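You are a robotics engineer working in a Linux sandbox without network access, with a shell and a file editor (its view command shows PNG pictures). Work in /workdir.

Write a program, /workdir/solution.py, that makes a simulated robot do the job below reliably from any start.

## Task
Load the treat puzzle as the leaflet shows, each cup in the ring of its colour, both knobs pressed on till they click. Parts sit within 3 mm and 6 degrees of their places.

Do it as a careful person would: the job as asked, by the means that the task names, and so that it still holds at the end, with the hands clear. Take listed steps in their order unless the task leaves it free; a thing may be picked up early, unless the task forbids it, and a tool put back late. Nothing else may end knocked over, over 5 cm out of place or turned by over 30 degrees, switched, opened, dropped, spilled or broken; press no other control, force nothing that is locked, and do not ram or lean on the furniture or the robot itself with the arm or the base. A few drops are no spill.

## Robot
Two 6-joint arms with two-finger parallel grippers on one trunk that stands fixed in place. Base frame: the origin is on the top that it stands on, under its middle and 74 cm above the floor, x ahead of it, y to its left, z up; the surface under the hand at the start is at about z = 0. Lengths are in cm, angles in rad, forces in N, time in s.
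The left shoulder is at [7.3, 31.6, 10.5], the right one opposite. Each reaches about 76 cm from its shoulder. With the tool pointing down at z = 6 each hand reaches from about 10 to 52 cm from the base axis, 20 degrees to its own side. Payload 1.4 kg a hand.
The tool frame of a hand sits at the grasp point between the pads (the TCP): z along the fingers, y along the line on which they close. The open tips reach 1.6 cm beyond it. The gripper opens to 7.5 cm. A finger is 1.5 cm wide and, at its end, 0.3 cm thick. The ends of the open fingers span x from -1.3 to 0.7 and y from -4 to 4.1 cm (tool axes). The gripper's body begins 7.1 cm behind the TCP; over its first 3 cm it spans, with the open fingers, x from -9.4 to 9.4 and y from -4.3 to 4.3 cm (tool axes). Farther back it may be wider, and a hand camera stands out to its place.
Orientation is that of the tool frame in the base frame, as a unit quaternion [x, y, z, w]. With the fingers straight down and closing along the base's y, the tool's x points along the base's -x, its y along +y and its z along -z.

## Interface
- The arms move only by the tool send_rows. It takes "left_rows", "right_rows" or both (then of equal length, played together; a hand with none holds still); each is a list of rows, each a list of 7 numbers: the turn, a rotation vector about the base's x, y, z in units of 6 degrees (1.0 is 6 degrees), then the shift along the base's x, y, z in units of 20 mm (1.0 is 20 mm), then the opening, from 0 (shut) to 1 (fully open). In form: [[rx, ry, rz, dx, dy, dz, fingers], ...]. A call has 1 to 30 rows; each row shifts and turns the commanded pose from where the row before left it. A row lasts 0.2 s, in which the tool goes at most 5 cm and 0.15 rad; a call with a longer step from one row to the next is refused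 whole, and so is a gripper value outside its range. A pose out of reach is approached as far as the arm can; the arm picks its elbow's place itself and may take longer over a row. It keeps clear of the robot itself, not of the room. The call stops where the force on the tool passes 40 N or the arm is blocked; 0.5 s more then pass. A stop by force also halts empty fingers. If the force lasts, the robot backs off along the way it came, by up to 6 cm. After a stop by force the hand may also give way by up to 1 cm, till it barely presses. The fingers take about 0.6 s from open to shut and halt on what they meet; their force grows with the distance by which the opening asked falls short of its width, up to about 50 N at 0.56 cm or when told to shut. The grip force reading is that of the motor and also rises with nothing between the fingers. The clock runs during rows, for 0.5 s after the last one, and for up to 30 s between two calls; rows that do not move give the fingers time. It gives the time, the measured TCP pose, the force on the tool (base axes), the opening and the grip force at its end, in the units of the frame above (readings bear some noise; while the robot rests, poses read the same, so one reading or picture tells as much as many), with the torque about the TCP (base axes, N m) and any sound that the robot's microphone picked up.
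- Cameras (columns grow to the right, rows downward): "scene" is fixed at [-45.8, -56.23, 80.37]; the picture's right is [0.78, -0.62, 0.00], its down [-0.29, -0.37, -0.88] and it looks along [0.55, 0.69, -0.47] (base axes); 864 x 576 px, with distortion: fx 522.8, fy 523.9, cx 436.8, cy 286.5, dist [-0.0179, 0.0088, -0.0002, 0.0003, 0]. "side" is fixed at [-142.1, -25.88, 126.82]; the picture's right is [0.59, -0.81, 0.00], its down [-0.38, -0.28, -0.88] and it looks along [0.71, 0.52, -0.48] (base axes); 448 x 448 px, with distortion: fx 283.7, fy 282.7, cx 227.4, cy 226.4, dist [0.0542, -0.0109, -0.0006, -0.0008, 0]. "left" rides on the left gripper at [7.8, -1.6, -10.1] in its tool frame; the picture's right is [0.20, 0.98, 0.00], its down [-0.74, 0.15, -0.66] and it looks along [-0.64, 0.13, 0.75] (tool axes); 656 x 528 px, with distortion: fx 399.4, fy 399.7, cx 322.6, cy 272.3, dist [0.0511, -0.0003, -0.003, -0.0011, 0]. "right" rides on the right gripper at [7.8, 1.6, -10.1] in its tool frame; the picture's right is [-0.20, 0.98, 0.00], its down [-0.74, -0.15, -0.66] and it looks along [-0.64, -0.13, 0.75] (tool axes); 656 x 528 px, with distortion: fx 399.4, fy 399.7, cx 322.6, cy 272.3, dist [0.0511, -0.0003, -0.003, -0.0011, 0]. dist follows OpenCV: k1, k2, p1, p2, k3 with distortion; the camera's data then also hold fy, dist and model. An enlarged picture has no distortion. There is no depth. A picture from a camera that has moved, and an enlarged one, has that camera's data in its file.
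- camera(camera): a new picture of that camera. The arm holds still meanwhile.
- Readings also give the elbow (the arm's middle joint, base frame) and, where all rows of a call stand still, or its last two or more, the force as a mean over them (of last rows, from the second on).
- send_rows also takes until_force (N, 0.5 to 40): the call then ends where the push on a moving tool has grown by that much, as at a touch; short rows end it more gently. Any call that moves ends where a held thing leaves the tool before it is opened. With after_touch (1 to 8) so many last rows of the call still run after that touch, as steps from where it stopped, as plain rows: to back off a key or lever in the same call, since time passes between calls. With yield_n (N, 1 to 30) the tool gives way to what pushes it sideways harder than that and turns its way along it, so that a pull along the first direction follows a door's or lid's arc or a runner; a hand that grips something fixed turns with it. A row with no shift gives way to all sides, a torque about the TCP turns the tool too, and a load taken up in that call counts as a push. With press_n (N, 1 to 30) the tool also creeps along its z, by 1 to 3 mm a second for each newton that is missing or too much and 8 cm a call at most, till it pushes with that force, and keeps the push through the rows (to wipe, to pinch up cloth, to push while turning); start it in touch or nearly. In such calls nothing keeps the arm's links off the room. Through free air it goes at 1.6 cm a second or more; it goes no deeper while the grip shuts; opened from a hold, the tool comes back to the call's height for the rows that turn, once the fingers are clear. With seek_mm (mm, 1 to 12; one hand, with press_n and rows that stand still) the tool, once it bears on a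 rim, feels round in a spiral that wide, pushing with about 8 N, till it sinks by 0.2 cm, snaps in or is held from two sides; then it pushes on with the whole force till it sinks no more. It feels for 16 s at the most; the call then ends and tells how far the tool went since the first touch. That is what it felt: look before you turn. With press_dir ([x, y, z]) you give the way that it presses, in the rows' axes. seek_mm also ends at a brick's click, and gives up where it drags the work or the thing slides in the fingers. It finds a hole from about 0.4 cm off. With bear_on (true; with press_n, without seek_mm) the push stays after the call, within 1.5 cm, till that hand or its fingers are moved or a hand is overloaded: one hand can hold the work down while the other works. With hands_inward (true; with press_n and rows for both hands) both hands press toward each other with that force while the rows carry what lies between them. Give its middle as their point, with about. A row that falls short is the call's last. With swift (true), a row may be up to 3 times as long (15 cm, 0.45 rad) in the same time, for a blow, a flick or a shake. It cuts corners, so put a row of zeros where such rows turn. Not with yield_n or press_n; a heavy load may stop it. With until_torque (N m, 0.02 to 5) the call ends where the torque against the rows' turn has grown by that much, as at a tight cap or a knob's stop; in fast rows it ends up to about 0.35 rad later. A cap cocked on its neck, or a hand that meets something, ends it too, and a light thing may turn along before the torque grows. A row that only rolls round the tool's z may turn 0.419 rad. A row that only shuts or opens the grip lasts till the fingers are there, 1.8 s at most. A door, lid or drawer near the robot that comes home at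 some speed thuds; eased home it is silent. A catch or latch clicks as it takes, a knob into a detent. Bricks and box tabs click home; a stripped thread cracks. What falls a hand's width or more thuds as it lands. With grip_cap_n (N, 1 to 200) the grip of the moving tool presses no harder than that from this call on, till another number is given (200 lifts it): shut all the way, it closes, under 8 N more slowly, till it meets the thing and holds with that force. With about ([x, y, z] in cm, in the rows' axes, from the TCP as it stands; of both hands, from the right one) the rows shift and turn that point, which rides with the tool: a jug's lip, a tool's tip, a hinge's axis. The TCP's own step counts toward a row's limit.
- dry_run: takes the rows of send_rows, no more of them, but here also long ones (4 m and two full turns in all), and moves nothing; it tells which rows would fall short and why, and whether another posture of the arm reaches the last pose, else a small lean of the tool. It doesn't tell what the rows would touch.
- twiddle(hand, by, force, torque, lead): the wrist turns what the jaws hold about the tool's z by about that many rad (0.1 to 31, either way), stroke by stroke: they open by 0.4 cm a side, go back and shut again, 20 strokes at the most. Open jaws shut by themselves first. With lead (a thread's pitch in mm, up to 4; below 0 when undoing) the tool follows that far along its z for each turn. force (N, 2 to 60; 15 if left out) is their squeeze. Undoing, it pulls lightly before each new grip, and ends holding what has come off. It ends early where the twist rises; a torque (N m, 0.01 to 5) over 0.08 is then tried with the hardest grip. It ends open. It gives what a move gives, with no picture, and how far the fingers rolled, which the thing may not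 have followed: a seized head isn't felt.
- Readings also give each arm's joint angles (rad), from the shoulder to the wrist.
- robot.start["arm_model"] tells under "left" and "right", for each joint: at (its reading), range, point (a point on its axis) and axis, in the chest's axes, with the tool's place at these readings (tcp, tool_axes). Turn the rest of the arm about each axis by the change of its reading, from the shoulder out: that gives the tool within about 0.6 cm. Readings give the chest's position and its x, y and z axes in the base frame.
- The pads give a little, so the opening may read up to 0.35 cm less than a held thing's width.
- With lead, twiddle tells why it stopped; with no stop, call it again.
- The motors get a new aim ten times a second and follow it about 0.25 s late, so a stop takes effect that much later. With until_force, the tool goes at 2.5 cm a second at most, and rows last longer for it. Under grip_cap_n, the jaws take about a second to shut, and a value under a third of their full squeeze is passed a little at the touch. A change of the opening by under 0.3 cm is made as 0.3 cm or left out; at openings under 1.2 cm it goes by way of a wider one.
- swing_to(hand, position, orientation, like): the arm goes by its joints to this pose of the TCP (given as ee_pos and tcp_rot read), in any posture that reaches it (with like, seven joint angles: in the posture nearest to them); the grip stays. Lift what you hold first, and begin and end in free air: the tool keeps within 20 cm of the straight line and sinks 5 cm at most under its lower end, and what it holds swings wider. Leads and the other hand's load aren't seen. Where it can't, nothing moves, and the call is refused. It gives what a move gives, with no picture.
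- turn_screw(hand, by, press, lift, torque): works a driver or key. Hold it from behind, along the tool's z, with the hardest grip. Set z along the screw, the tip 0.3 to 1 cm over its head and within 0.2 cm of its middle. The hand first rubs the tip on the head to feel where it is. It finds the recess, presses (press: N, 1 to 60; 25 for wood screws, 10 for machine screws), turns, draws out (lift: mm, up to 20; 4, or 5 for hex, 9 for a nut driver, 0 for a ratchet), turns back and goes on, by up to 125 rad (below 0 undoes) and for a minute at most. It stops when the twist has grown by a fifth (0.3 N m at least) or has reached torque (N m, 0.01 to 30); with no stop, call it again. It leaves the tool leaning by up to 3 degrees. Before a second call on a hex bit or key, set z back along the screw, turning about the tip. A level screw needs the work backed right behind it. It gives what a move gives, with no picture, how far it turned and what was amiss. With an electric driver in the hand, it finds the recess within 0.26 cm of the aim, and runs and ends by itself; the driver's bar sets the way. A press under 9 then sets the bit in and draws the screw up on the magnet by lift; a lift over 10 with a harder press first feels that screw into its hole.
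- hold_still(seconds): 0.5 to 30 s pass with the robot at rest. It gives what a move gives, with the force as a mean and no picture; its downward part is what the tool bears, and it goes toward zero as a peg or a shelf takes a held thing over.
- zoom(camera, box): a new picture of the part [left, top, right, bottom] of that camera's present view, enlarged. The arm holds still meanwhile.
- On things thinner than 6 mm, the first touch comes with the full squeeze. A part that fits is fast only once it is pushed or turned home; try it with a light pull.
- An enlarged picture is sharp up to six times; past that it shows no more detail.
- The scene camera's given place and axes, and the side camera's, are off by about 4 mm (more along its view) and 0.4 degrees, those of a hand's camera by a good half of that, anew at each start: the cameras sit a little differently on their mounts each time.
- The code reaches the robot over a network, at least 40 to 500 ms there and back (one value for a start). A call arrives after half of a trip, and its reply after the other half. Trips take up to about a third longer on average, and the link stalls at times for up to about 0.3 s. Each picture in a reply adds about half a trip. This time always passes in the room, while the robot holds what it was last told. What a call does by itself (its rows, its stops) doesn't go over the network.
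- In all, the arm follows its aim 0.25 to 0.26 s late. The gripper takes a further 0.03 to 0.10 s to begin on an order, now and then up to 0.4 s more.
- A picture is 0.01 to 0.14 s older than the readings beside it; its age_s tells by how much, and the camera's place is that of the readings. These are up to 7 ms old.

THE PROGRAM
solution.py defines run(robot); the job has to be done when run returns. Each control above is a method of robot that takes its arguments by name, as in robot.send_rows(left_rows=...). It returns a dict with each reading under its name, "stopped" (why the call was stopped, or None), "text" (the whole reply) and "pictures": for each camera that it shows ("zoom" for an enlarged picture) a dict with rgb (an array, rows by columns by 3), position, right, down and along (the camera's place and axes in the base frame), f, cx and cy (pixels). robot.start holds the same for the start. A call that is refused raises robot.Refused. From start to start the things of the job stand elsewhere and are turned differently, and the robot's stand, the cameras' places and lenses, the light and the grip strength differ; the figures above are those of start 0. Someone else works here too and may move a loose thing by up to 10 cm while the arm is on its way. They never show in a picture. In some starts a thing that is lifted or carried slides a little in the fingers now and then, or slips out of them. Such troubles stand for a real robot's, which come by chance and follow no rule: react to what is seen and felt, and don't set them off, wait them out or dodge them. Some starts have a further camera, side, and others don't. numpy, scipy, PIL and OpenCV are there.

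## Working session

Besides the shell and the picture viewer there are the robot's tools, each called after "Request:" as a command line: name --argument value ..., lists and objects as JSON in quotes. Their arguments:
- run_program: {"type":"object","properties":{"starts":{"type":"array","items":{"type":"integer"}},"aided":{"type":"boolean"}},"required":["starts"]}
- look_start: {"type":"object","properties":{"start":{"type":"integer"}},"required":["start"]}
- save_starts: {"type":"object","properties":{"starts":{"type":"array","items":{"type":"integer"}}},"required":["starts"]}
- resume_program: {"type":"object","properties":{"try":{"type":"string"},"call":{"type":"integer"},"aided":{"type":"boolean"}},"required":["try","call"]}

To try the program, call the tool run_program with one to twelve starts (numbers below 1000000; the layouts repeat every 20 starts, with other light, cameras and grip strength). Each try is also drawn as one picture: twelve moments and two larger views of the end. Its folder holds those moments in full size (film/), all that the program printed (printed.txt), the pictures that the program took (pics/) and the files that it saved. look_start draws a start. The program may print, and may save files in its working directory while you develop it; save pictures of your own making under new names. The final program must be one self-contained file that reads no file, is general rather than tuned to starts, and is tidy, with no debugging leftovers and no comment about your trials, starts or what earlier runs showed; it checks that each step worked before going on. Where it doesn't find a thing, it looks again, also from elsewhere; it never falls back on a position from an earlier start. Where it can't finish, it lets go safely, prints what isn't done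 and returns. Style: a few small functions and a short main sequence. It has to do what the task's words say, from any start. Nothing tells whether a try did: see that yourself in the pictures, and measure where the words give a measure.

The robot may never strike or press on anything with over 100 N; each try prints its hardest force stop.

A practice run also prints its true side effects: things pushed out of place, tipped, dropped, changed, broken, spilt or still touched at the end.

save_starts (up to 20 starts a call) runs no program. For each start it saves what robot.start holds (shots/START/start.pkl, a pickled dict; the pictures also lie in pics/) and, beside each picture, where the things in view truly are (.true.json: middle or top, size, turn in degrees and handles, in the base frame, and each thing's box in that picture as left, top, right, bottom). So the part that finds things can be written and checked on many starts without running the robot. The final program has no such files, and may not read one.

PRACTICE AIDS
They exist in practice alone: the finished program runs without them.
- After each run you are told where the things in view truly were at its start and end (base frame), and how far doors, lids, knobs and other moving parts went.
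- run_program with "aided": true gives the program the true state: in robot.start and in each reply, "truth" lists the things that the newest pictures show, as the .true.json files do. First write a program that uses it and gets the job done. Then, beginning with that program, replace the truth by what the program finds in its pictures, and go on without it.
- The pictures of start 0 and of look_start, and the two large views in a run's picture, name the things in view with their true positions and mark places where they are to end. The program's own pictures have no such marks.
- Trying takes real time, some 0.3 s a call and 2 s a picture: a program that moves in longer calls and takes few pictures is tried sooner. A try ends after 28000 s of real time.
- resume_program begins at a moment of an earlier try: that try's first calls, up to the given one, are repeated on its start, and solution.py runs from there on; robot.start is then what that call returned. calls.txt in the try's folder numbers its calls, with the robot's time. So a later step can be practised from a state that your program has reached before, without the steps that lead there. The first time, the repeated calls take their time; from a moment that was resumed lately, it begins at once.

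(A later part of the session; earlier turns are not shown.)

View /tmp/a.png

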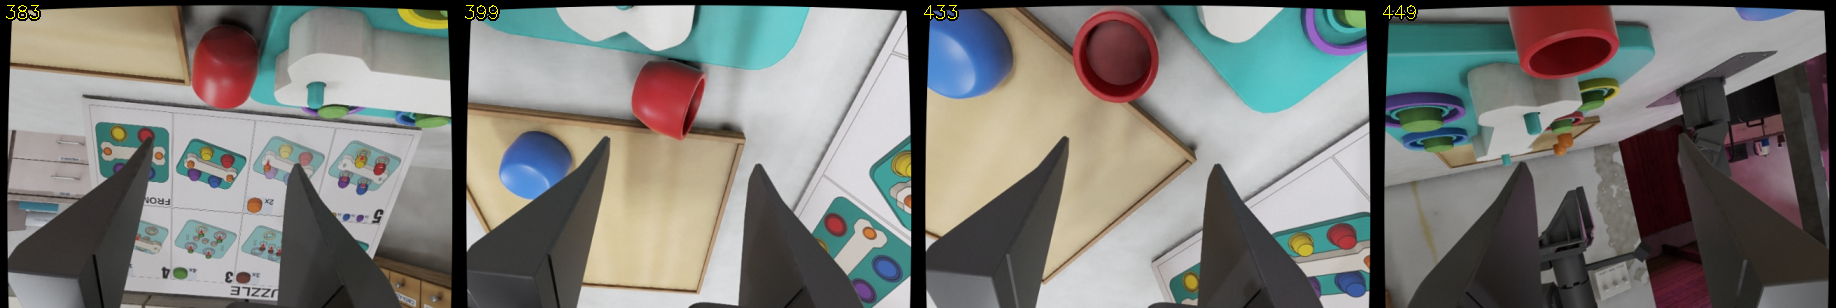

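```bash
cd /workdir && wc -l src/* && cat src/a_head.py src/b_vision.py
```

```text
  193 src/a_head.py
  262 src/b_vision.py
  111 src/c_find.py
  202 src/d_arm.py
  180 src/e_table.py
  122 src/f_plan.py
   77 src/g_look.py
  278 src/h_steps.py
 1425 total
"""Loads the treat puzzle: liver treats, mint treats, bone cover, cups, lock knobs.

The arms' readings are some millimetres and degrees off, so every grasp and every fit is steered
by the hand cameras: outline models of the parts are matched to the pictures, and a part and its
place are measured in the same picture. Lengths are in cm, angles in rad; poses are 4 x 4 matrices.
"""
import re
from collections import Counter
from contextlib import suppress
from copy import copy
from dataclasses import dataclass, replace
from functools import cache
from itertools import islice, product

import cv2
import numpy as np
from numpy.linalg import inv, norm
from scipy.spatial.transform import Rotation

UP = np.array([0.0, 0.0, 1.0])
DEG = np.pi / 180

# ---------------------------------------------------------------- the puzzle

PLATE_HALF, PLATE_FOOT, PLATE_TOP, PLATE_BEVEL = (12.2, 10.0), 0.38, 1.8, 0.035
RING_OUTER, RING_INNER, RING_HEIGHT = 2.9, 2.5, 0.72
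RINGS = {"red": (-4.6, -6.6), "yellow": (4.6, -6.6), "blue": (-4.6, 6.6), "purple": (4.6, 6.6)}
WELLS = ((-4.4, 0.0), (0.0, 0.0), (4.4, 0.0))
POST_X, POST_RADIUS, POST_TOP = 8.8, 0.5, 5.7
BONE_TOP, BONE_SHAFT, BONE_NECK, BONE_HOLE = 2.6, 2.3, 6.7, 0.58
BONE_QUARTER = ((10.42, 0.0), (11.1, 1.35), (11.08, 1.9), (10.65, 2.75), (10.35, 3.13), (9.9, 3.37),
                (8.0, 3.37), (7.6, 3.13), (BONE_NECK, BONE_SHAFT), (0.0, BONE_SHAFT))
TRAY_FLOOR = 0.8

# Turned parts, as (radius, height) from the foot up.
TREAT_PROFILE = ((1.15, 0.0), (1.3, 0.15), (1.3, 1.35), (1.15, 1.5))
CUP_PROFILE = ((2.35, 0.0), (2.35, 2.2), (1.9, 3.62))
POST_PROFILE = ((POST_RADIUS, PLATE_TOP + BONE_TOP), (POST_RADIUS, POST_TOP - 0.15), (0.37, POST_TOP))
RING_PROFILE = ((RING_OUTER, 0.0), (RING_OUTER, RING_HEIGHT))
KNOB_PROFILE = ((1.4, 0.0), (1.4, 1.68), (1.18, 2.13), (0.55, 2.5))

# Colours, as ranges of (lowest hue, highest hue, least saturation, most saturation).
COLOURS = {
    "teal": [(150, 197, 0.2, 1)],
    "blue": [(203, 250, 0.17, 1)],
    "purple": [(254, 342, 0.2, 1)],
    "red": [(-17, 2, 0.2, 1), (2, 7, 0.35, 1), (7, 13, 0.66, 1)],
    "liver": [(7, 23.5, 0.33, 0.72)],
    "orange": [(15, 37, 0.63, 1)],
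    "yellow": [(38, 48, 0.57, 1), (48, 68, 0.32, 1)],
    "mint": [(68, 135, 0.33, 1)],
}
EDGE_COLOURS = {**COLOURS, "red": COLOURS["red"] + [(7, 21, 0.5, 1)]}       # a glossy wall mirrors the tray


@dataclass(frozen=True)
class Kind:
    name: str
    colour: str
    profile: tuple      # empty for the bone
    width: float        # between the pads
    height: float
    tips: float = 0     # how high over its foot the fingertips take it
    squeeze: float = 0  # N
    entry: float = 0    # how high over its seat it meets its rim or post
    mouth: float = 0    # the radius of the hollow in its foot

    @property
    def opening(self):
        return self.width + 1.4


LIVER, MINT = (Kind(f"{colour} treat", colour, TREAT_PROFILE, 2.6, 1.5, 0.65, 5, 0.45)
               for colour in ("liver", "mint"))
CUPS = [Kind(f"{colour} cup", colour, CUP_PROFILE, 4.7, 3.8, 1.1, 15, RING_HEIGHT, 1.97) for colour in RINGS]
KNOB = Kind("knob", "orange", KNOB_PROFILE, 2.8, 2.5, 0.65, 40, POST_TOP - PLATE_TOP - BONE_TOP, 0.55)
BONE = Kind("bone", "white", (), 2 * BONE_SHAFT, BONE_TOP, 0.9, 40, POST_TOP - PLATE_TOP)
RING = Kind("ring", "", RING_PROFILE, 2 * RING_OUTER, RING_HEIGHT)
POST = Kind("post", "teal", POST_PROFILE, 2 * POST_RADIUS, POST_TOP)
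KINDS = (LIVER, MINT, BONE, *CUPS, KNOB)  #DEV

# The leaflet's steps in their order: each part with its seat in the base's frame.
STEPS = ([(LIVER, (x, y, PLATE_TOP)) for x, y in WELLS]
         + [(MINT, (x, y, PLATE_TOP)) for x, y in RINGS.values()]
         + [(BONE, (0.0, 0.0, PLATE_TOP))]
         + [(cup, (*RINGS[cup.colour], PLATE_TOP)) for cup in CUPS]
         + [(KNOB, (x, 0.0, PLATE_TOP + BONE_TOP)) for x in (-POST_X, POST_X)])

ATTEMPTS = 20       # for one step

# ---------------------------------------------------------------- the robot

FOOT = {"left": np.array([6.0, 30.0, 0.0]), "right": np.array([6.0, -30.0, 0.0])}
SHOULDER, UPPER_ARM, FOREARM, WRIST = (2.0, 0.0, 10.5), 26.4, 25.22, 7.4
HAND = np.array([4.4, 0.0, 16.63])      # from the wrist's middle to the TCP, tool axes
GRIPPER_BODY = (-3.5, 0.0, -5.0)
WRIST_MIDDLES, WRIST_LIMITS = np.array([0.24, 0, 0]), np.array([1.53, 1.53, 2.05])
FRICTION = np.array([4, 8, 8, 4, 4, 5]) / 1000      # how far an aim must lead to move a joint
OPEN, TIP, PAD = 7.5, 1.6, 0.45         # the widest gap; the tips beyond the TCP; the grip behind the tips
PRESS_DEPTH = 2.7                       # how far the aim goes beyond a knob that is pressed
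GAMMA = 2.2                             # of the cameras
CARRY_HEIGHT, LOOKOUT_HEIGHT = 10.3, 12.5
WORK_FRONT = 37.0                       # a hand goes farther ahead than this only to something it has seen
# Corners of a finger in tool axes, with y counted from its pad: down the back, up the pad's far side.
FINGER = np.array([(0.75, 2.32, -5.0), (0.71, 0.74, -1.15), (0.65, 0.28, TIP), (0.65, 0.0, TIP),
                   (-0.62, 0.0, TIP), (-4.49, 0.17, -3.0)])


# ---------------------------------------------------------------- geometry

def turn(vector):
    return cv2.Rodrigues(np.asarray(vector, float))[0]


def turn_vector(rotation):
    return Rotation.from_matrix(rotation).as_rotvec()


def turn_between(a, b):
    return turn_vector(b[:3, :3] @ a[:3, :3].T)


def pose(position=(0, 0, 0), rotation=np.eye(3)):
    result = np.eye(4)
    result[:3, :3], result[:3, 3] = rotation, position
    return result


def apply(frame, points):
    return np.asarray(points) @ frame[:3, :3].T + frame[:3, 3]


def shifted(frame, shift):
    return pose(shift) @ frame


def heading(vector):
    return np.arctan2(vector[1], vector[0])


def lean_of(frame):
    return np.arctan2(norm(frame[:2, 2]), frame[2, 2])


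def apart(a, b):
    return norm((a - b)[:2])


def swing(a, b):
    """The shortest turn, as a vector, that takes the unit vector a to b."""
    axis = np.cross(a, b)
    return axis * np.arctan2(norm(axis), a @ b) / (norm(axis) + 1e-12)


def hand_turn(bearing, tilt=0.0):
    """Fingers down and the camera facing the bearing; a tilt over 0 raises the camera."""
    return turn(bearing * UP) @ turn((0, np.pi + tilt, 0))


def tool_at(hand, joints):
    frame = pose(FOOT[hand])
    links = (SHOULDER, UPPER_ARM * UP, FOREARM * UP, WRIST * UP, (0, 0, 0), HAND)
    for axis, angle, link in zip(np.eye(3)[[2, 1, 1, 1, 0, 2]], joints, links):
        frame = frame @ pose(rotation=turn(axis * angle)) @ pose(link)
    return frame


def joints_at(hand, tool):
    """The joint angles for a tool pose; out of reach, the elbow's comes out as 0."""
    wrist = apply(tool, -HAND) - FOOT[hand]
    plane = turn(heading(wrist) * UP)
    axes = plane.T @ tool[:3, :3]
    pitch = np.arctan2(axes[0, 2], axes[2, 2]) % (2 * np.pi)
    last = turn((0, -pitch, 0)) @ axes
    span = plane.T @ wrist - SHOULDER - WRIST * turn((0, pitch, 0))[:, 2]
    elbow = np.arccos(np.clip((span @ span - UPPER_ARM ** 2 - FOREARM ** 2) / (2 * UPPER_ARM * FOREARM), -1, 1))
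    shoulder = (np.arctan2(span[0], span[2])
                - np.arctan2(FOREARM * np.sin(elbow), UPPER_ARM + FOREARM * np.cos(elbow)))
    return np.array([heading(wrist), shoulder, elbow, pitch - shoulder - elbow,
                     np.arctan2(-last[1, 2], last[2, 2]), np.arctan2(-last[0, 1], last[0, 0])])


def in_reach(hand, tool):
    """The pose with the fingers leaning away from the arm's foot, if the stretched arm needs that."""
    outward = turn(turn(heading(tool[:3, 3] - FOOT[hand]) * UP) @ (0, -0.5 * DEG, 0))
    for _ in range(30):
        joints = joints_at(hand, tool)
        if joints[2] > 0.4 and joints[3] < WRIST_MIDDLES[0] + WRIST_LIMITS[0] - 0.05:
            break
        tool = pose(tool[:3, 3], outward @ tool[:3, :3])
    return tool


# ---------------------------------------------------------------- outline models
# An outline is a function of the eye's place in the thing's own frame. It lists stretches of
# (colour, points, tangents) that run anticlockwise round that colour as the eye sees it.

def spokes(count, first=0.0, last=2 * np.pi):
    angles = first + (last - first) * (np.arange(count) + 0.5) / count
    return np.c_[np.cos(angles), np.sin(angles), np.zeros(count)]


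def circle(colour, centre, radius, count, facing=UP):
    return colour, centre + radius * spokes(count), np.cross(facing, spokes(count))


def wall(colour, points, outward, low, high, eye):
    """An upright wall shows its foot where it faces the eye and its top edge elsewhere."""
    heights = np.where(((eye - points) * outward).sum(1) > 0, low, high)
    return colour, points + heights[:, None] * UP, np.cross(UP, outward)


def polyline(colour, corners, count):
    steps = np.diff(corners, axis=0)
    ends = np.cumsum(norm(steps, axis=1))
    along = (np.arange(count) + 0.5) / count * ends[-1]
    leg = np.searchsorted(ends, along)
    tangents = steps[leg] / norm(steps[leg], axis=1)[:, None]
    return colour, corners[leg + 1] - (ends[leg] - along)[:, None] * tangents, tangents


@cache
def mesh_of(kind):
    if kind is BONE:
        return np.array([(a * x, b * y, z) for x, y in BONE_QUARTER
                         for a in (-1, 1) for b in (-1, 1) for z in (0, BONE_TOP)])
    return np.vstack([radius * spokes(40) + height * UP for radius, height in kind.profile])


def turned_outline(kind, count=72, hollow=False):
    mesh = mesh_of(kind)

    def outline(eye):
        rays = (mesh - eye) @ turn(swing(-UP, -eye / norm(eye)))
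        hull = cv2.convexHull(np.float32(-100 * rays[:, :2] / rays[:, 2:]), returnPoints=False)[:, 0]
        mouth = [circle("shade", 0, kind.mouth, 30, -UP)] if hollow and eye[2] < -0.2 * norm(eye) else []
        return [polyline(kind.colour, mesh[np.r_[hull, hull[0]]], count), *mouth]
    return outline


def base_outline(eye):
    stretches = []
    for colour, (x, y) in RINGS.items():
        for radius, side in ((RING_OUTER, 1), (RING_INNER, -1)):
            _, points, tangents = wall(colour, (x, y, 0) + radius * spokes(48), side * spokes(48),
                                       PLATE_TOP, PLATE_TOP + RING_HEIGHT, eye)
            foot = points[:, 2] == PLATE_TOP        # in shade, so told by where the plate's colour ends
            stretches += [("teal", points[foot], -tangents[foot]), (colour, points[~foot], tangents[~foot])]
    half = np.r_[PLATE_HALF, 0]
    for out in spokes(4, -45 * DEG, 315 * DEG):
        edge = out * half + np.outer(np.linspace(-1, 1, 28), np.cross(UP, out) * (half - 2.7))
        if (eye - edge[0]) @ out < 0:
            edge = edge - PLATE_BEVEL * out
        stretches.append(wall("teal", edge, np.tile(out, (28, 1)), PLATE_FOOT, PLATE_TOP - PLATE_BEVEL, eye))
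    return stretches


def bone_outline(_eye):
    """The edges of the bone's top face, and its two holes."""
    quarter = np.array([(x, y, BONE_TOP) for x, y in BONE_QUARTER])
    half = np.vstack([quarter, quarter[-2::-1] * (-1, 1, 1)])
    return [stretch for end in (1, -1) for stretch in (
        polyline("white", half * (end, end, 1), 70), circle("dark", (end * POST_X, 0, BONE_TOP), BONE_HOLE, 24))]


def cover_outline(eye):
    """What the fitted bone adds to the base's outline: its far edges, and the posts against it."""
    stretches = []
    for colour, points, tangents in bone_outline(eye)[::2]:
        far = ((eye - points) * np.cross(tangents, UP)).sum(1) < 0
        stretches.append((colour, points[far] + PLATE_TOP * UP, tangents[far]))
    for foot in np.outer((-POST_X, POST_X), (1, 0, 0)):
        (colour, points, tangents), = turned_outline(POST, 24)(eye - foot)
        stretches.append((colour, points + foot, tangents))
    return stretches


def in_sight(points, eye, pillars):
    """Which points no upright cylinder (x, y, radius, top) hides from the eye."""
    rises = pillars[:, 3] - points[:, None, 2]
    runs = ((eye - points)[:, :2] / (eye - points)[:, 2:])[:, None]
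    toward = pillars[:, :2] - points[:, None, :2]
    nearest = np.clip((toward * runs).sum(2) / (runs ** 2).sum(2), 0, rises)
    return ((rises < 0.05) | (norm(toward - nearest[..., None] * runs, axis=2) > pillars[:, 2] + 0.17)).all(1)


def finger_corners(gap):
    finger = FINGER + (0, gap / 2, 0)
    return finger, finger[::-1] * (1, -1, 1)


def fingers_outline(_eye):
    return [stretch for corners in finger_corners(OPEN)
            for stretch in (polyline("dark", corners, 60), polyline("dark", corners[2:4], 3))]


# ---------------------------------------------------------------- seeing

@dataclass
class Match:
    pose: np.ndarray
    hits: int       # outline points that lie on an edge in the picture
    share: float    # their share of the points in view

    @property
    def score(self):
        return self.hits * np.sqrt(self.share)


class View:
    """A hand camera's picture: undistorted, white-balanced and with the gripper masked."""

    def __init__(self, picture, tool, mount, casts, gap=None):
        self.tool, self.camera = tool, tool @ mount
        self.lens = np.array([[picture["f"], 0, picture["cx"]],
                              [0, picture.get("fy", picture["f"]), picture["cy"]], [0, 0, 1]])
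        layers = np.dstack([picture["rgb"], np.ones(picture["rgb"].shape[:2])]).astype(np.float32)
        layers = cv2.undistort(layers, self.lens, np.array(picture.get("dist", [0] * 5), float))
        self.clear = self._clear(layers[..., 3], gap)
        self.rgb = self._balanced(layers[..., :3] / 255, casts)
        self.light = self.rgb ** GAMMA
        self.hsv = cv2.cvtColor(cv2.GaussianBlur(self.rgb, (0, 0), 0.9), cv2.COLOR_RGB2HSV)
        self.masks = {}

    def _clear(self, filled, gap):
        clear = np.uint8(filled > 0.99)
        if gap is not None:
            for corners, order in zip(finger_corners(gap), (1, -1)):
                pixels = self.project(apply(self.tool, corners))[::order]
                root = np.vstack([pixels[[0, 1, 4, 5]], pixels[0] + (order * 40, 60), pixels[5] + (0, 60)])
                for piece in (pixels[1:], root):
                    cv2.fillConvexPoly(clear, cv2.convexHull(np.int32(np.rint(piece))), 0)
            clear[int(0.8 * len(clear)):] = 0
        return cv2.erode(clear, np.ones((9, 9)), borderValue=0).astype(np.float32)

    def _balanced(self, rgb, casts):
        """Adds this picture's colour cast to those of the camera's others, and takes out their median."""
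        few = rgb[::3, ::3][self.clear[::3, ::3] > 0]
        pale = few[(few.min(1) > 0.79 * few.max(1)) & (few.max(1) > 0.4)]
        white = np.median(pale, axis=0) if len(pale) > 100 else np.full(3, 0.65)
        self.brightness = white.mean()
        casts.append(white / self.brightness)
        return np.float32(rgb / np.median(casts, axis=0))

    def correct(self, tool):
        """Takes a better pose of the hand, and gives the change."""
        change = tool @ inv(self.tool)
        self.tool, self.camera = tool, change @ self.camera
        return change

    def without(self, things):
        """The same view with what these things hide left out."""
        view = copy(self)
        view.clear = self.clear.copy()
        for piece in [piece for thing in things for piece in thing.pieces()]:
            if apply(inv(self.camera), piece)[:, 2].min() > 1:
                hull = cv2.convexHull(np.int32(self.project(piece)))
                cv2.polylines(cv2.fillConvexPoly(view.clear, hull, 0), [hull], True, 0, 7)
        return view

    def shows(self, place):
        around = self.project(place + np.vstack([2 * spokes(8), [UP]]))
        return norm(place - self.camera[:3, 3]) < 33 and self.sample(self.clear, around[None]).min() > 0.5

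    def mask(self, colour, edge=False):
        """How much each pixel has of that colour."""
        if (colour, edge) not in self.masks:
            hue, saturation, value = cv2.split(self.hsv)
            if colour == "dark":
                mask = value < 0.72 * cv2.dilate(value, np.ones((25, 25)))
            elif colour == "shade":
                mask = -2 * np.log(self.rgb.mean(2) + 0.05)
            elif colour == "white":
                mask = (saturation < 0.15) & (value > 0.5 * self.brightness)
            else:
                mask = np.max([((hue - a) % 360 < b - a) * (saturation <= high) * (0.5 + 5 * (saturation - low))
                               for a, b, low, high in (EDGE_COLOURS if edge else COLOURS)[colour]], 0).clip(0, 1)
            if colour == "liver":       # its shaded side is nearly black
                mask[((hue + 10) % 360 < 46) & (value < 0.3 * self.brightness)] = 1
            self.masks[colour, edge] = np.float32(mask)
        return self.masks[colour, edge]

    def project(self, points):
        rays = apply(inv(self.camera), points) @ self.lens.T
        return rays[..., :2] / np.maximum(rays[..., 2:], 0.1)

    def ground(self, pixel, height):
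        """Where the pixel's ray meets the level plane at that height."""
        ray = self.camera[:3, :3] @ inv(self.lens) @ (*pixel, 1)
        return self.camera[:3, 3] + ray * (height - self.camera[2, 3]) / min(ray[2], -0.05)

    @staticmethod
    def sample(image, pixels):
        pixels = np.float32(np.clip(pixels, -100, 5000))
        return cv2.remap(image, pixels[..., 0], pixels[..., 1], cv2.INTER_LINEAR)

    def edges(self, colours, pixels, normals, reach):
        """How far along each normal its colour ends, whether it does, and whether that is in view."""
        steps = np.arange(-reach - 4.5, reach + 5)
        lines = pixels[:, None] + steps[:, None] * normals[:, None]
        inside = np.zeros(lines.shape[:2])
        for colour in set(colours):
            inside[colours == colour] = self.sample(self.mask(colour, edge=True), lines[colours == colour])
        windows = np.lib.stride_tricks.sliding_window_view
        shares = windows(inside, 4, axis=1).mean(2)
        beyond = np.where(colours == "white", 0.6, 1)       # the table is nearly white, too
        ending = np.minimum(shares[:, :-6] - beyond[:, None] * shares[:, 6:], 1)
        change = windows(self.sample(self.rgb, lines), 10, axis=1)[..., 3:7] @ (0.5, 0.5, -0.5, -0.5)
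        score = norm(change, axis=2) * ending * (ending > 0.3) * self.sample(self.clear, lines)[:, 5:-4]
        offsets = np.arange(-reach, reach + 1.0)
        best = offsets[np.argmax(score / (1 + 2 * (offsets / reach) ** 2), axis=1)]
        for _ in range(2):
            fine = best[:, None] + np.arange(-2.75, 3, 0.5)
            shades = self.sample(self.light, pixels[:, None] + fine[..., None] * normals[:, None])
            shades = shades - shades[:, -2:].mean(1, keepdims=True)
            full = shades[:, :2].mean(1, keepdims=True)
            best = best + np.clip((shades * full).sum(2) / ((full ** 2).sum(2) + 1e-6), 0, 1).sum(1) / 2 - 3
        return best, score.max(1) > 0.03, self.sample(self.clear, pixels[:, None])[:, 0] > 0.5

    def observe(self, outline, frame, reach):
        stretches = outline(apply(inv(frame), self.camera[:3, 3]))
        colours = np.concatenate([[colour] * len(points) for colour, points, _ in stretches])
        points, tangents = (np.vstack([stretch[k] for stretch in stretches]) for k in (1, 2))
        pixels = self.project(apply(frame, points))
        along = self.project(apply(frame, points + 0.01 * tangents)) - pixels
        normals = np.c_[-along[:, 1], along[:, 0]] / (norm(along, axis=1)[:, None] + 1e-9)
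        return (points, pixels, normals, *self.edges(colours, pixels, normals, reach))

    def match(self, outline, guess, slack, reach=20):
        """Moves a guessed pose till the outline lies on the picture's edges.

        slack tells how far the guess may be off: three turns and three shifts in its own axes.
        """
        def moved(change):
            return guess @ pose(change[3:] * slack[3:], turn(change[:3] * slack[:3]))

        change = np.zeros(6)
        for width in [w for w in (60, 45, 32, 32, 20, 20, 12, 8, 5, 3, 3) if w <= reach]:
            points, pixels, normals, offsets, found, _ = self.observe(outline, moved(change), width)
            goals = (pixels + offsets[:, None] * normals)[found]

            def misses(change):
                return ((self.project(apply(moved(change), points[found])) - goals) * normals[found]).sum(1)

            for _ in range(3):
                miss = misses(change)
                slopes = np.array([misses(change + 0.01 * axis) - miss for axis in np.eye(6)]) / 0.01
                weights = 1 / ((width / 3) ** 2 + 2 * miss ** 2)
                change -= np.linalg.solve(slopes * weights @ slopes.T + np.eye(6),
                                          slopes @ (weights * miss) + change)
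        *_, offsets, found, in_view = self.observe(outline, moved(change), 3)
        hits = int(np.sum(found & in_view & (abs(offsets) < 1.5)))
        return Match(moved(change), hits, hits / max(in_view.sum(), 1))
```

```bash
cd /workdir && cat src/c_find.py src/d_arm.py
```

```text
def slack(lean, spin, shift, rise):
    return np.array([lean * DEG, lean * DEG, spin * DEG, shift, shift, rise])


def outline_of(kind):
    return bone_outline if kind is BONE else turned_outline(kind, hollow=kind.mouth > 0)


def camera_mount(picture, tool):
    """The camera's pose on its hand, set right by where the open fingers show."""
    axes = Rotation.from_matrix(np.c_[picture["right"], picture["down"], picture["along"]]).as_matrix()
    given = inv(tool) @ pose(picture["position"], axes)
    fingers = View(picture, np.eye(4), given, []).match(fingers_outline, np.eye(4), slack(0.3, 0.3, 0.4, 0.4), 32)
    return inv(fingers.pose) @ given if fingers.share > 0.5 else given


def guess_base(view):
    """The pose at which the plate and its coloured rings best fit a top view of the picture."""
    def grid(count):
        return np.dstack([*np.mgrid[-count:count + 1, -count:count + 1] / 2, np.zeros((2 * count + 1,) * 2)])

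    floor, patch = grid(70) + view.tool[:3, 3] * (1, 1, 0), grid(32)
    pixels = view.project(floor + PLATE_TOP * UP)
    clear = view.sample(view.clear, pixels)
    tops = {colour: view.sample(view.mask(colour), pixels) * clear for colour in ("teal", *RINGS)}
    band = np.float32(abs(norm(patch, axis=2) - RING_OUTER) < 0.9)
    rings = {colour: cv2.filter2D(tops[colour], -1, band) for colour in RINGS}
    peaks = []
    for rotation in [turn(yaw * DEG * UP) for yaw in range(0, 360, 6)]:
        beyond = (abs(patch @ rotation)[..., :2] - PLATE_HALF).max(2)
        score = cv2.filter2D(tops["teal"] - 0.3 * clear, -1, np.float32(beyond < 0))
        for colour, centre in RINGS.items():
            score += 5 * np.roll(rings[colour], np.rint(-2 * rotation[:2, :2] @ centre).astype(int), (0, 1))
        peaks.append((score.max(), pose(floor.reshape(-1, 3)[score.argmax()], rotation)))
    return max(peaks, key=lambda peak: peak[0])[1]


def blobs(view, colour, radius, height):
    """Where patches of a colour lie that are about as thick as a ball of that radius."""
    mask = cv2.morphologyEx(np.uint8(view.mask(colour) * view.clear > 0.5), cv2.MORPH_CLOSE, np.ones((5, 5)))
    cv2.fillPoly(mask, cv2.findContours(mask, cv2.RETR_EXTERNAL, cv2.CHAIN_APPROX_SIMPLE)[0], 1)
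    if colour in RINGS:     # a hole is glare, unless the plate shows in it
        mask *= view.mask("teal") < 0.5
    depth = cv2.GaussianBlur(cv2.distanceTransform(mask, cv2.DIST_L2, 5), (0, 0), 1.5)
    rows, columns = np.nonzero((depth > 2) & (depth == cv2.dilate(depth, np.ones((15, 15)))))
    places = []
    for thickness, *pixel in sorted(zip(depth[rows, columns], columns, rows), reverse=True):
        place = view.ground(pixel, height)
        size = thickness * apply(inv(view.camera), place)[2] / view.lens[0, 0] / radius
        if 0.4 < size < 1.6 and all(norm(place - other) > 2 * radius for other in places):
            places.append(place)
    return places


def match_turned(view, kind, middle, lean, leeway):
    """Matches a treat, cup or knob first by its silhouette, then with its mouth, which tells its ends apart."""
    guess = pose(middle, turn(lean)) @ pose(-kind.height / 2 * UP)
    match = view.match(turned_outline(kind), guess, slack(leeway, 0, 1, 1), 32)
    if kind.mouth:
        return view.match(outline_of(kind), match.pose, slack(leeway / 3, 0, 0.3, 0.3), 5)
    if match.pose[2, 2] < 0:
        match.pose = match.pose @ pose(kind.height * UP, turn((np.pi, 0, 0)))
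    return match


def match_fallen(view, kind, middle):
    """The best match at any lean; in doubt, one at which such a part comes to rest."""
    rests = (107, 151) if kind in CUPS else (90,)
    leans = [(0, 0, 0)] + [angle * DEG * way for angle in (55, *rests) for way in spokes(8)]
    matches = [match_turned(view, kind, middle, lean, 12) for lean in leans]
    return max(match_turned(view, kind, middle, (np.pi, 0, 0), 1), *matches,
               key=lambda m: m.score + 8 * any(abs(lean_of(m.pose) / DEG - rest) < 11 for rest in (*rests, 180)))


def find_turned(view, trusted, kind, upset):
    """Treats, cups or knobs, matched where the view's edges are trusted. Once upset, they may lie in any way."""
    found = []
    for middle in blobs(view, kind.colour, (kind.width + kind.height) / 4, TRAY_FLOOR + kind.height / 2):
        best = match_turned(trusted, kind, middle, (0, 0, 0), 1)
        if upset and best.hits > 6:
            other = match_fallen(trusted, kind, middle)
            if other.score > max(best.score + 8, 46):
                best = other
        found.append(best)
    return [match for match in found if match.share > 0.62]


def match_bone(view, holes, leans, leeway):
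    """The best match among bones that run from one of these places of a hole, leaning in these ways."""
    guesses = [pose(hole, turn(yaw * DEG * UP) @ turn(lean)) @ pose((POST_X, 0, -BONE_TOP))
               for hole, lean, yaw in product(holes, leans, range(0, 360, 8))]
    guesses.sort(key=lambda guess: -view.observe(bone_outline, guess, 12)[4].sum())
    return max((view.match(bone_outline, guess, slack(leeway, 5, 1, 1)) for guess in guesses[:2 * len(holes)]),
               key=lambda match: match.hits)


def find_bone(view, upset):
    """Looks for a hole, then for the way in which the bone runs from it. Once upset, it may lie propped up."""
    found = []
    for hole in blobs(view, "dark", BONE_HOLE, TRAY_FLOOR + BONE_TOP):
        if view.sample(view.mask("white") * (1 - view.mask("dark")),
                       view.project(hole + 1.15 * spokes(16))[None]).mean() > 0.9:
            best = match_bone(view, [hole], [(0, 0, 0)], 2)
            if upset and best.hits > 25 and best.share < 0.8:
                holes = [view.ground(view.project(hole), height) for height in (3.5, 5, 6.5, 8, 9.5)]
                other = match_bone(view, holes, np.array(list(product((0, -25, 25), (0, -10, 10), [0]))) * DEG, 10)
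                best = other if other.share > 0.6 and other.hits > best.hits + 12 else best
            found.append(best)
    return sorted((m for m in found if m.share > 0.5 and m.hits > 50), key=lambda m: m.hits)[-1:]


# ---------------------------------------------------------------- an arm

class Setback(Exception):
    """A step did not work; it may be tried again."""


def lifted(tool):
    return shifted(tool, max(CARRY_HEIGHT - tool[2, 3], 0) * UP)


def line_round(foot, a, b):
    """A line from a to b that bends round an arm's foot, and its length up to each point."""
    line, radii = np.linspace(a, b, 100), np.linspace(apart(a, foot), apart(b, foot), 100).clip(0, 28)
    outward = (line - foot) * (1, 1, 0)
    line += outward * np.maximum(radii / norm(outward, axis=1) - 1, 0)[:, None]
    return line, np.r_[0, np.cumsum(norm(np.diff(line, axis=0), axis=1))]


class Arm:
    """Moves one arm. Poses are true ones: the readings' lean and sag are taken out."""

    def __init__(self, robot, hand):
        self.robot, self.hand = robot, hand
        self.error, self.sightings = np.zeros(3), 0     # lean along and across the arm, and sag
        self.lags = np.array([-FRICTION, FRICTION])     # how far each joint trails its aim, either way
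        self.play = np.zeros(6)                         # where each aim stands between these lags
        self.opening, self.clicked, self.blocked = OPEN, False, set()
        self.held, self.parking = None, None            # a part in tool axes, and the pose to put it down at
        self.read(robot.start)
        self.mount, self.casts = camera_mount(robot.start["pictures"][hand], self.reading), []
        self.regain_aim()

    def read(self, reply):
        rotation = Rotation.from_quat(reply[f"{self.hand}_tcp_rot"]).as_matrix()
        self.reading = pose(reply[f"{self.hand}_ee_pos"], rotation)
        self.gap, self.posture = reply[f"{self.hand}_finger_gap"], reply[f"{self.hand}_joint angles"]
        self.force = np.array(reply[f"{self.hand}_wrist_force"])  #DEV
        self.clicked |= bool(re.search("heard:.*(click|snap)", reply["text"]))

    def corrected(self, frame, sign=1):
        lean = turn(heading(frame[:3, 3] - FOOT[self.hand]) * UP) @ (*self.error[:2], 0)
        return pose(frame[:3, 3] + sign * self.error[2] * UP, turn(sign * lean) @ frame[:3, :3])

    @property
    def tool(self):
        return self.corrected(self.reading)

    def leeway(self, tool):
        """How far the joint that is nearest to its limit is from it, in that pose."""
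        joints = joints_at(self.hand, self.corrected(tool, -1))
        return min((joints[2] - 0.3) / 2, 2.8 - joints[2], *(WRIST_LIMITS - abs(joints[3:] - WRIST_MIDDLES)))

    def shoulder_room(self, tool):
        """About how far the hand's camera and body stay from the arm's own shoulder, in that pose."""
        camera, body = apply(tool, [self.mount[:3, 3], GRIPPER_BODY]) - FOOT[self.hand]
        return min(norm(camera - SHOULDER[2] * UP) - 8.5, norm(body[:2]) - 13)

    def learn_level(self, base):
        """The base lies level on the table, so the way it seems to lie shows the readings' error."""
        place = self.tool[:3, 3]
        lean = turn(-heading(place - FOOT[self.hand]) * UP) @ swing(base[:3, 2], UP)
        self.sightings += 1
        self.error += np.r_[lean[:2], apply(inv(base), place)[2] - place[2]] / min(self.sightings, 4)

    def look(self):
        picture = self.robot.camera(camera=self.hand)["pictures"][self.hand]
        keep(self)  #DEV
        return View(picture, self.tool, self.mount, self.casts, self.gap)

    def rows(self, aims):
        rows = [[*turn_between(a, b) / (6 * DEG), *(b - a)[:3, 3] / 2, self.opening / OPEN]
                for a, b in zip([self.aim, *aims], aims)]
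        return {f"{self.hand}_rows": np.array(rows).tolist()}

    def send(self, aims, **options):
        limit = (self.lags[1] - self.lags[0]) / 2
        for change in np.diff([joints_at(self.hand, aim) for aim in (self.aim, *aims)], axis=0):
            self.play = np.clip(self.play + change, -limit, limit)
        for first in range(0, len(aims), 30):
            batch = aims[first:first + 30]
            reply = self.robot.send_rows(**self.rows(batch), **options)
            self.read(reply)
            self.aim = batch[-1]
            trouble = reply["stopped"] or ("out of reach" in reply["text"]) * "out of reach"
            if self.held and ("left the tool" in trouble or self.gap < self.held.kind.width - 1.2):
                trouble, self.held = f"the {self.held.kind.name} has slipped", None
            if trouble:
                self.regain_aim()
                raise Setback(trouble)

    def regain_aim(self):
        """Rows are relative; after a stop only a swing to where the arm is makes its aim known again."""
        self.aim = self.reading
        with suppress(self.robot.Refused):
            self.read(self.robot.swing_to(
                hand=self.hand, position=self.aim[:3, 3].tolist(), like=list(self.posture),
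                orientation=Rotation.from_matrix(self.aim[:3, :3]).as_quat().tolist()))

    def check_free(self):
        strain(self)  #DEV
        if norm((self.aim - self.reading)[:3, 3]) > 2.5:
            self.regain_aim()
            raise Setback("something is in the hand's way")

    def path(self, stops, pace):
        """Aims that lead from stop to stop, the hand turning the way its wrist allows."""
        aims = [self.aim]
        for stop in stops:
            a, b = aims[-1], in_reach(self.hand, self.corrected(stop, -1))
            change = joints_at(self.hand, b) - joints_at(self.hand, a)
            spin = change[0] - change[5]
            rest = turn_vector(a[:3, :3].T @ turn(-spin * UP) @ b[:3, :3])
            line, lengths = line_round(FOOT[self.hand], a[:3, 3], b[:3, 3])
            count = int(max(lengths[-1] / 2.5, (abs(spin) + norm(rest)) / 0.12) / pace) + 1
            for k in np.arange(1, count + 1) / count:
                place = [np.interp(k * lengths[-1], lengths, coordinate) for coordinate in line.T]
                aims.append(in_reach(self.hand, pose(place, turn(k * spin * UP) @ a[:3, :3] @ turn(k * rest))))
        return aims[1:]

    def can_pass(self, *stops):
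        """Asks the robot, unless it has found the last stop blocked before."""
        if (last := stops[-1].tobytes()) not in self.blocked:
            aims = self.path((lifted(self.tool), *stops), 1)
            aims = [aims[round(k)] for k in np.linspace(0, len(aims) - 1, min(len(aims), 30))]
            if "fall short" in self.robot.dry_run(**self.rows(aims))["text"]:
                self.blocked.add(last)
        return last not in self.blocked

    def move(self, *stops, pace=1.0):
        self.send(self.path(stops, pace))
        self.check_free()

    def travel(self, goal, opening=None):
        """Rises, and goes to over the goal."""
        if self.tool[2, 3] < CARRY_HEIGHT - 1:
            self.move(lifted(self.tool), pace=0.6)
        self.opening = opening or self.opening
        self.move(lifted(self.tool), lifted(goal))

    def nudge(self, shift, twist):
        """Makes a small move, with the aim going further by what the joints' friction takes."""
        now, aim = joints_at(self.hand, self.reading), joints_at(self.hand, self.aim)
        limit, lead = (self.lags[1] - self.lags[0]) / 2, shift

        def led(share):
            return pose(self.aim[:3, 3] + share * lead, turn(share * twist) @ self.aim[:3, :3])

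        for _ in range(30):
            push = self.play + joints_at(self.hand, led(1)) - aim
            miss = shift - (tool_at(self.hand, now + push - np.clip(push, -limit, limit)) - self.reading)[:3, 3]
            if norm(miss * (1, 1, 0.3)) < 0.015:
                break
            lead = lead + 0.7 * miss
        count = 2 + int(norm(lead) / 0.3 + norm(twist) / 0.04)
        self.send([led(np.sin(np.pi / 2 * k / count)) for k in range(1, count + 1)])
        then = joints_at(self.hand, self.reading)
        lags = np.clip(joints_at(self.hand, self.aim) - then, -3 * FRICTION, 3 * FRICTION)
        self.lags += 0.1 * (lags - self.lags) * (np.outer((-1, 1), then - now) > 0.003)

    def settle(self, goal, within=0.07, tries=5):
        """Brings the fingertips to a nearby pose as exactly as asked."""
        goal = self.corrected(goal, -1)
        for _ in range(tries):
            twist = turn_between(self.reading, goal)
            twist *= norm(twist) > 0.015
            shift = apply(goal, TIP * UP) - self.reading[:3, 3] - TIP * turn(twist) @ self.reading[:3, 2]
            if norm(shift * (1, 1, 0.4)) < within and not twist.any():
                return
            self.nudge(shift * (0.8 if norm(shift) < 0.2 else 1), twist)
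            self.check_free()

    def lower(self, goal, step=0.3):
        """Goes down to the goal in short steps, or till something bears the hand. Rims and posts may guide it."""
        free, stalls, top = self.aim, 0, self.tool[2, 3]
        while (height := (self.tool - goal)[2, 3]) > 0.08:
            if top - self.tool[2, 3] > 0.7:
                goal = shifted(self.tool, -height * UP)
            self.settle(shifted(goal, max(height - step, 0) * UP), within=0, tries=1)
            say("     lower", 10 * (self.tool - goal)[:3, 3], self.force, 10 * (self.aim - self.reading)[:3, 3])  #DEV
            if height - (self.tool - goal)[2, 3] > 0.3 * min(step, height):
                free, stalls = self.aim, 0
            elif (stalls := stalls + 1) == 3:
                return self.send([free] * 2)

    def press(self, forces, **options):
        """Pushes along the fingers with one force after the other, till a click is heard."""
        for force in forces:
            if self.held and not self.clicked:
                with suppress(Setback):
                    self.send([self.aim] * 6, press_n=force, **options)
                say("   press", force, options, self.tool[:3, 3].round(2).tolist(), self.force, self.clicked)  #DEV
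        self.regain_aim()

    def open(self, opening):
        self.opening, self.held = min(opening, OPEN), None
        self.send([self.aim] * 2)

    def shut(self, squeeze):
        self.opening = 0.0
        self.send([self.aim] * 3, grip_cap_n=squeeze)
```

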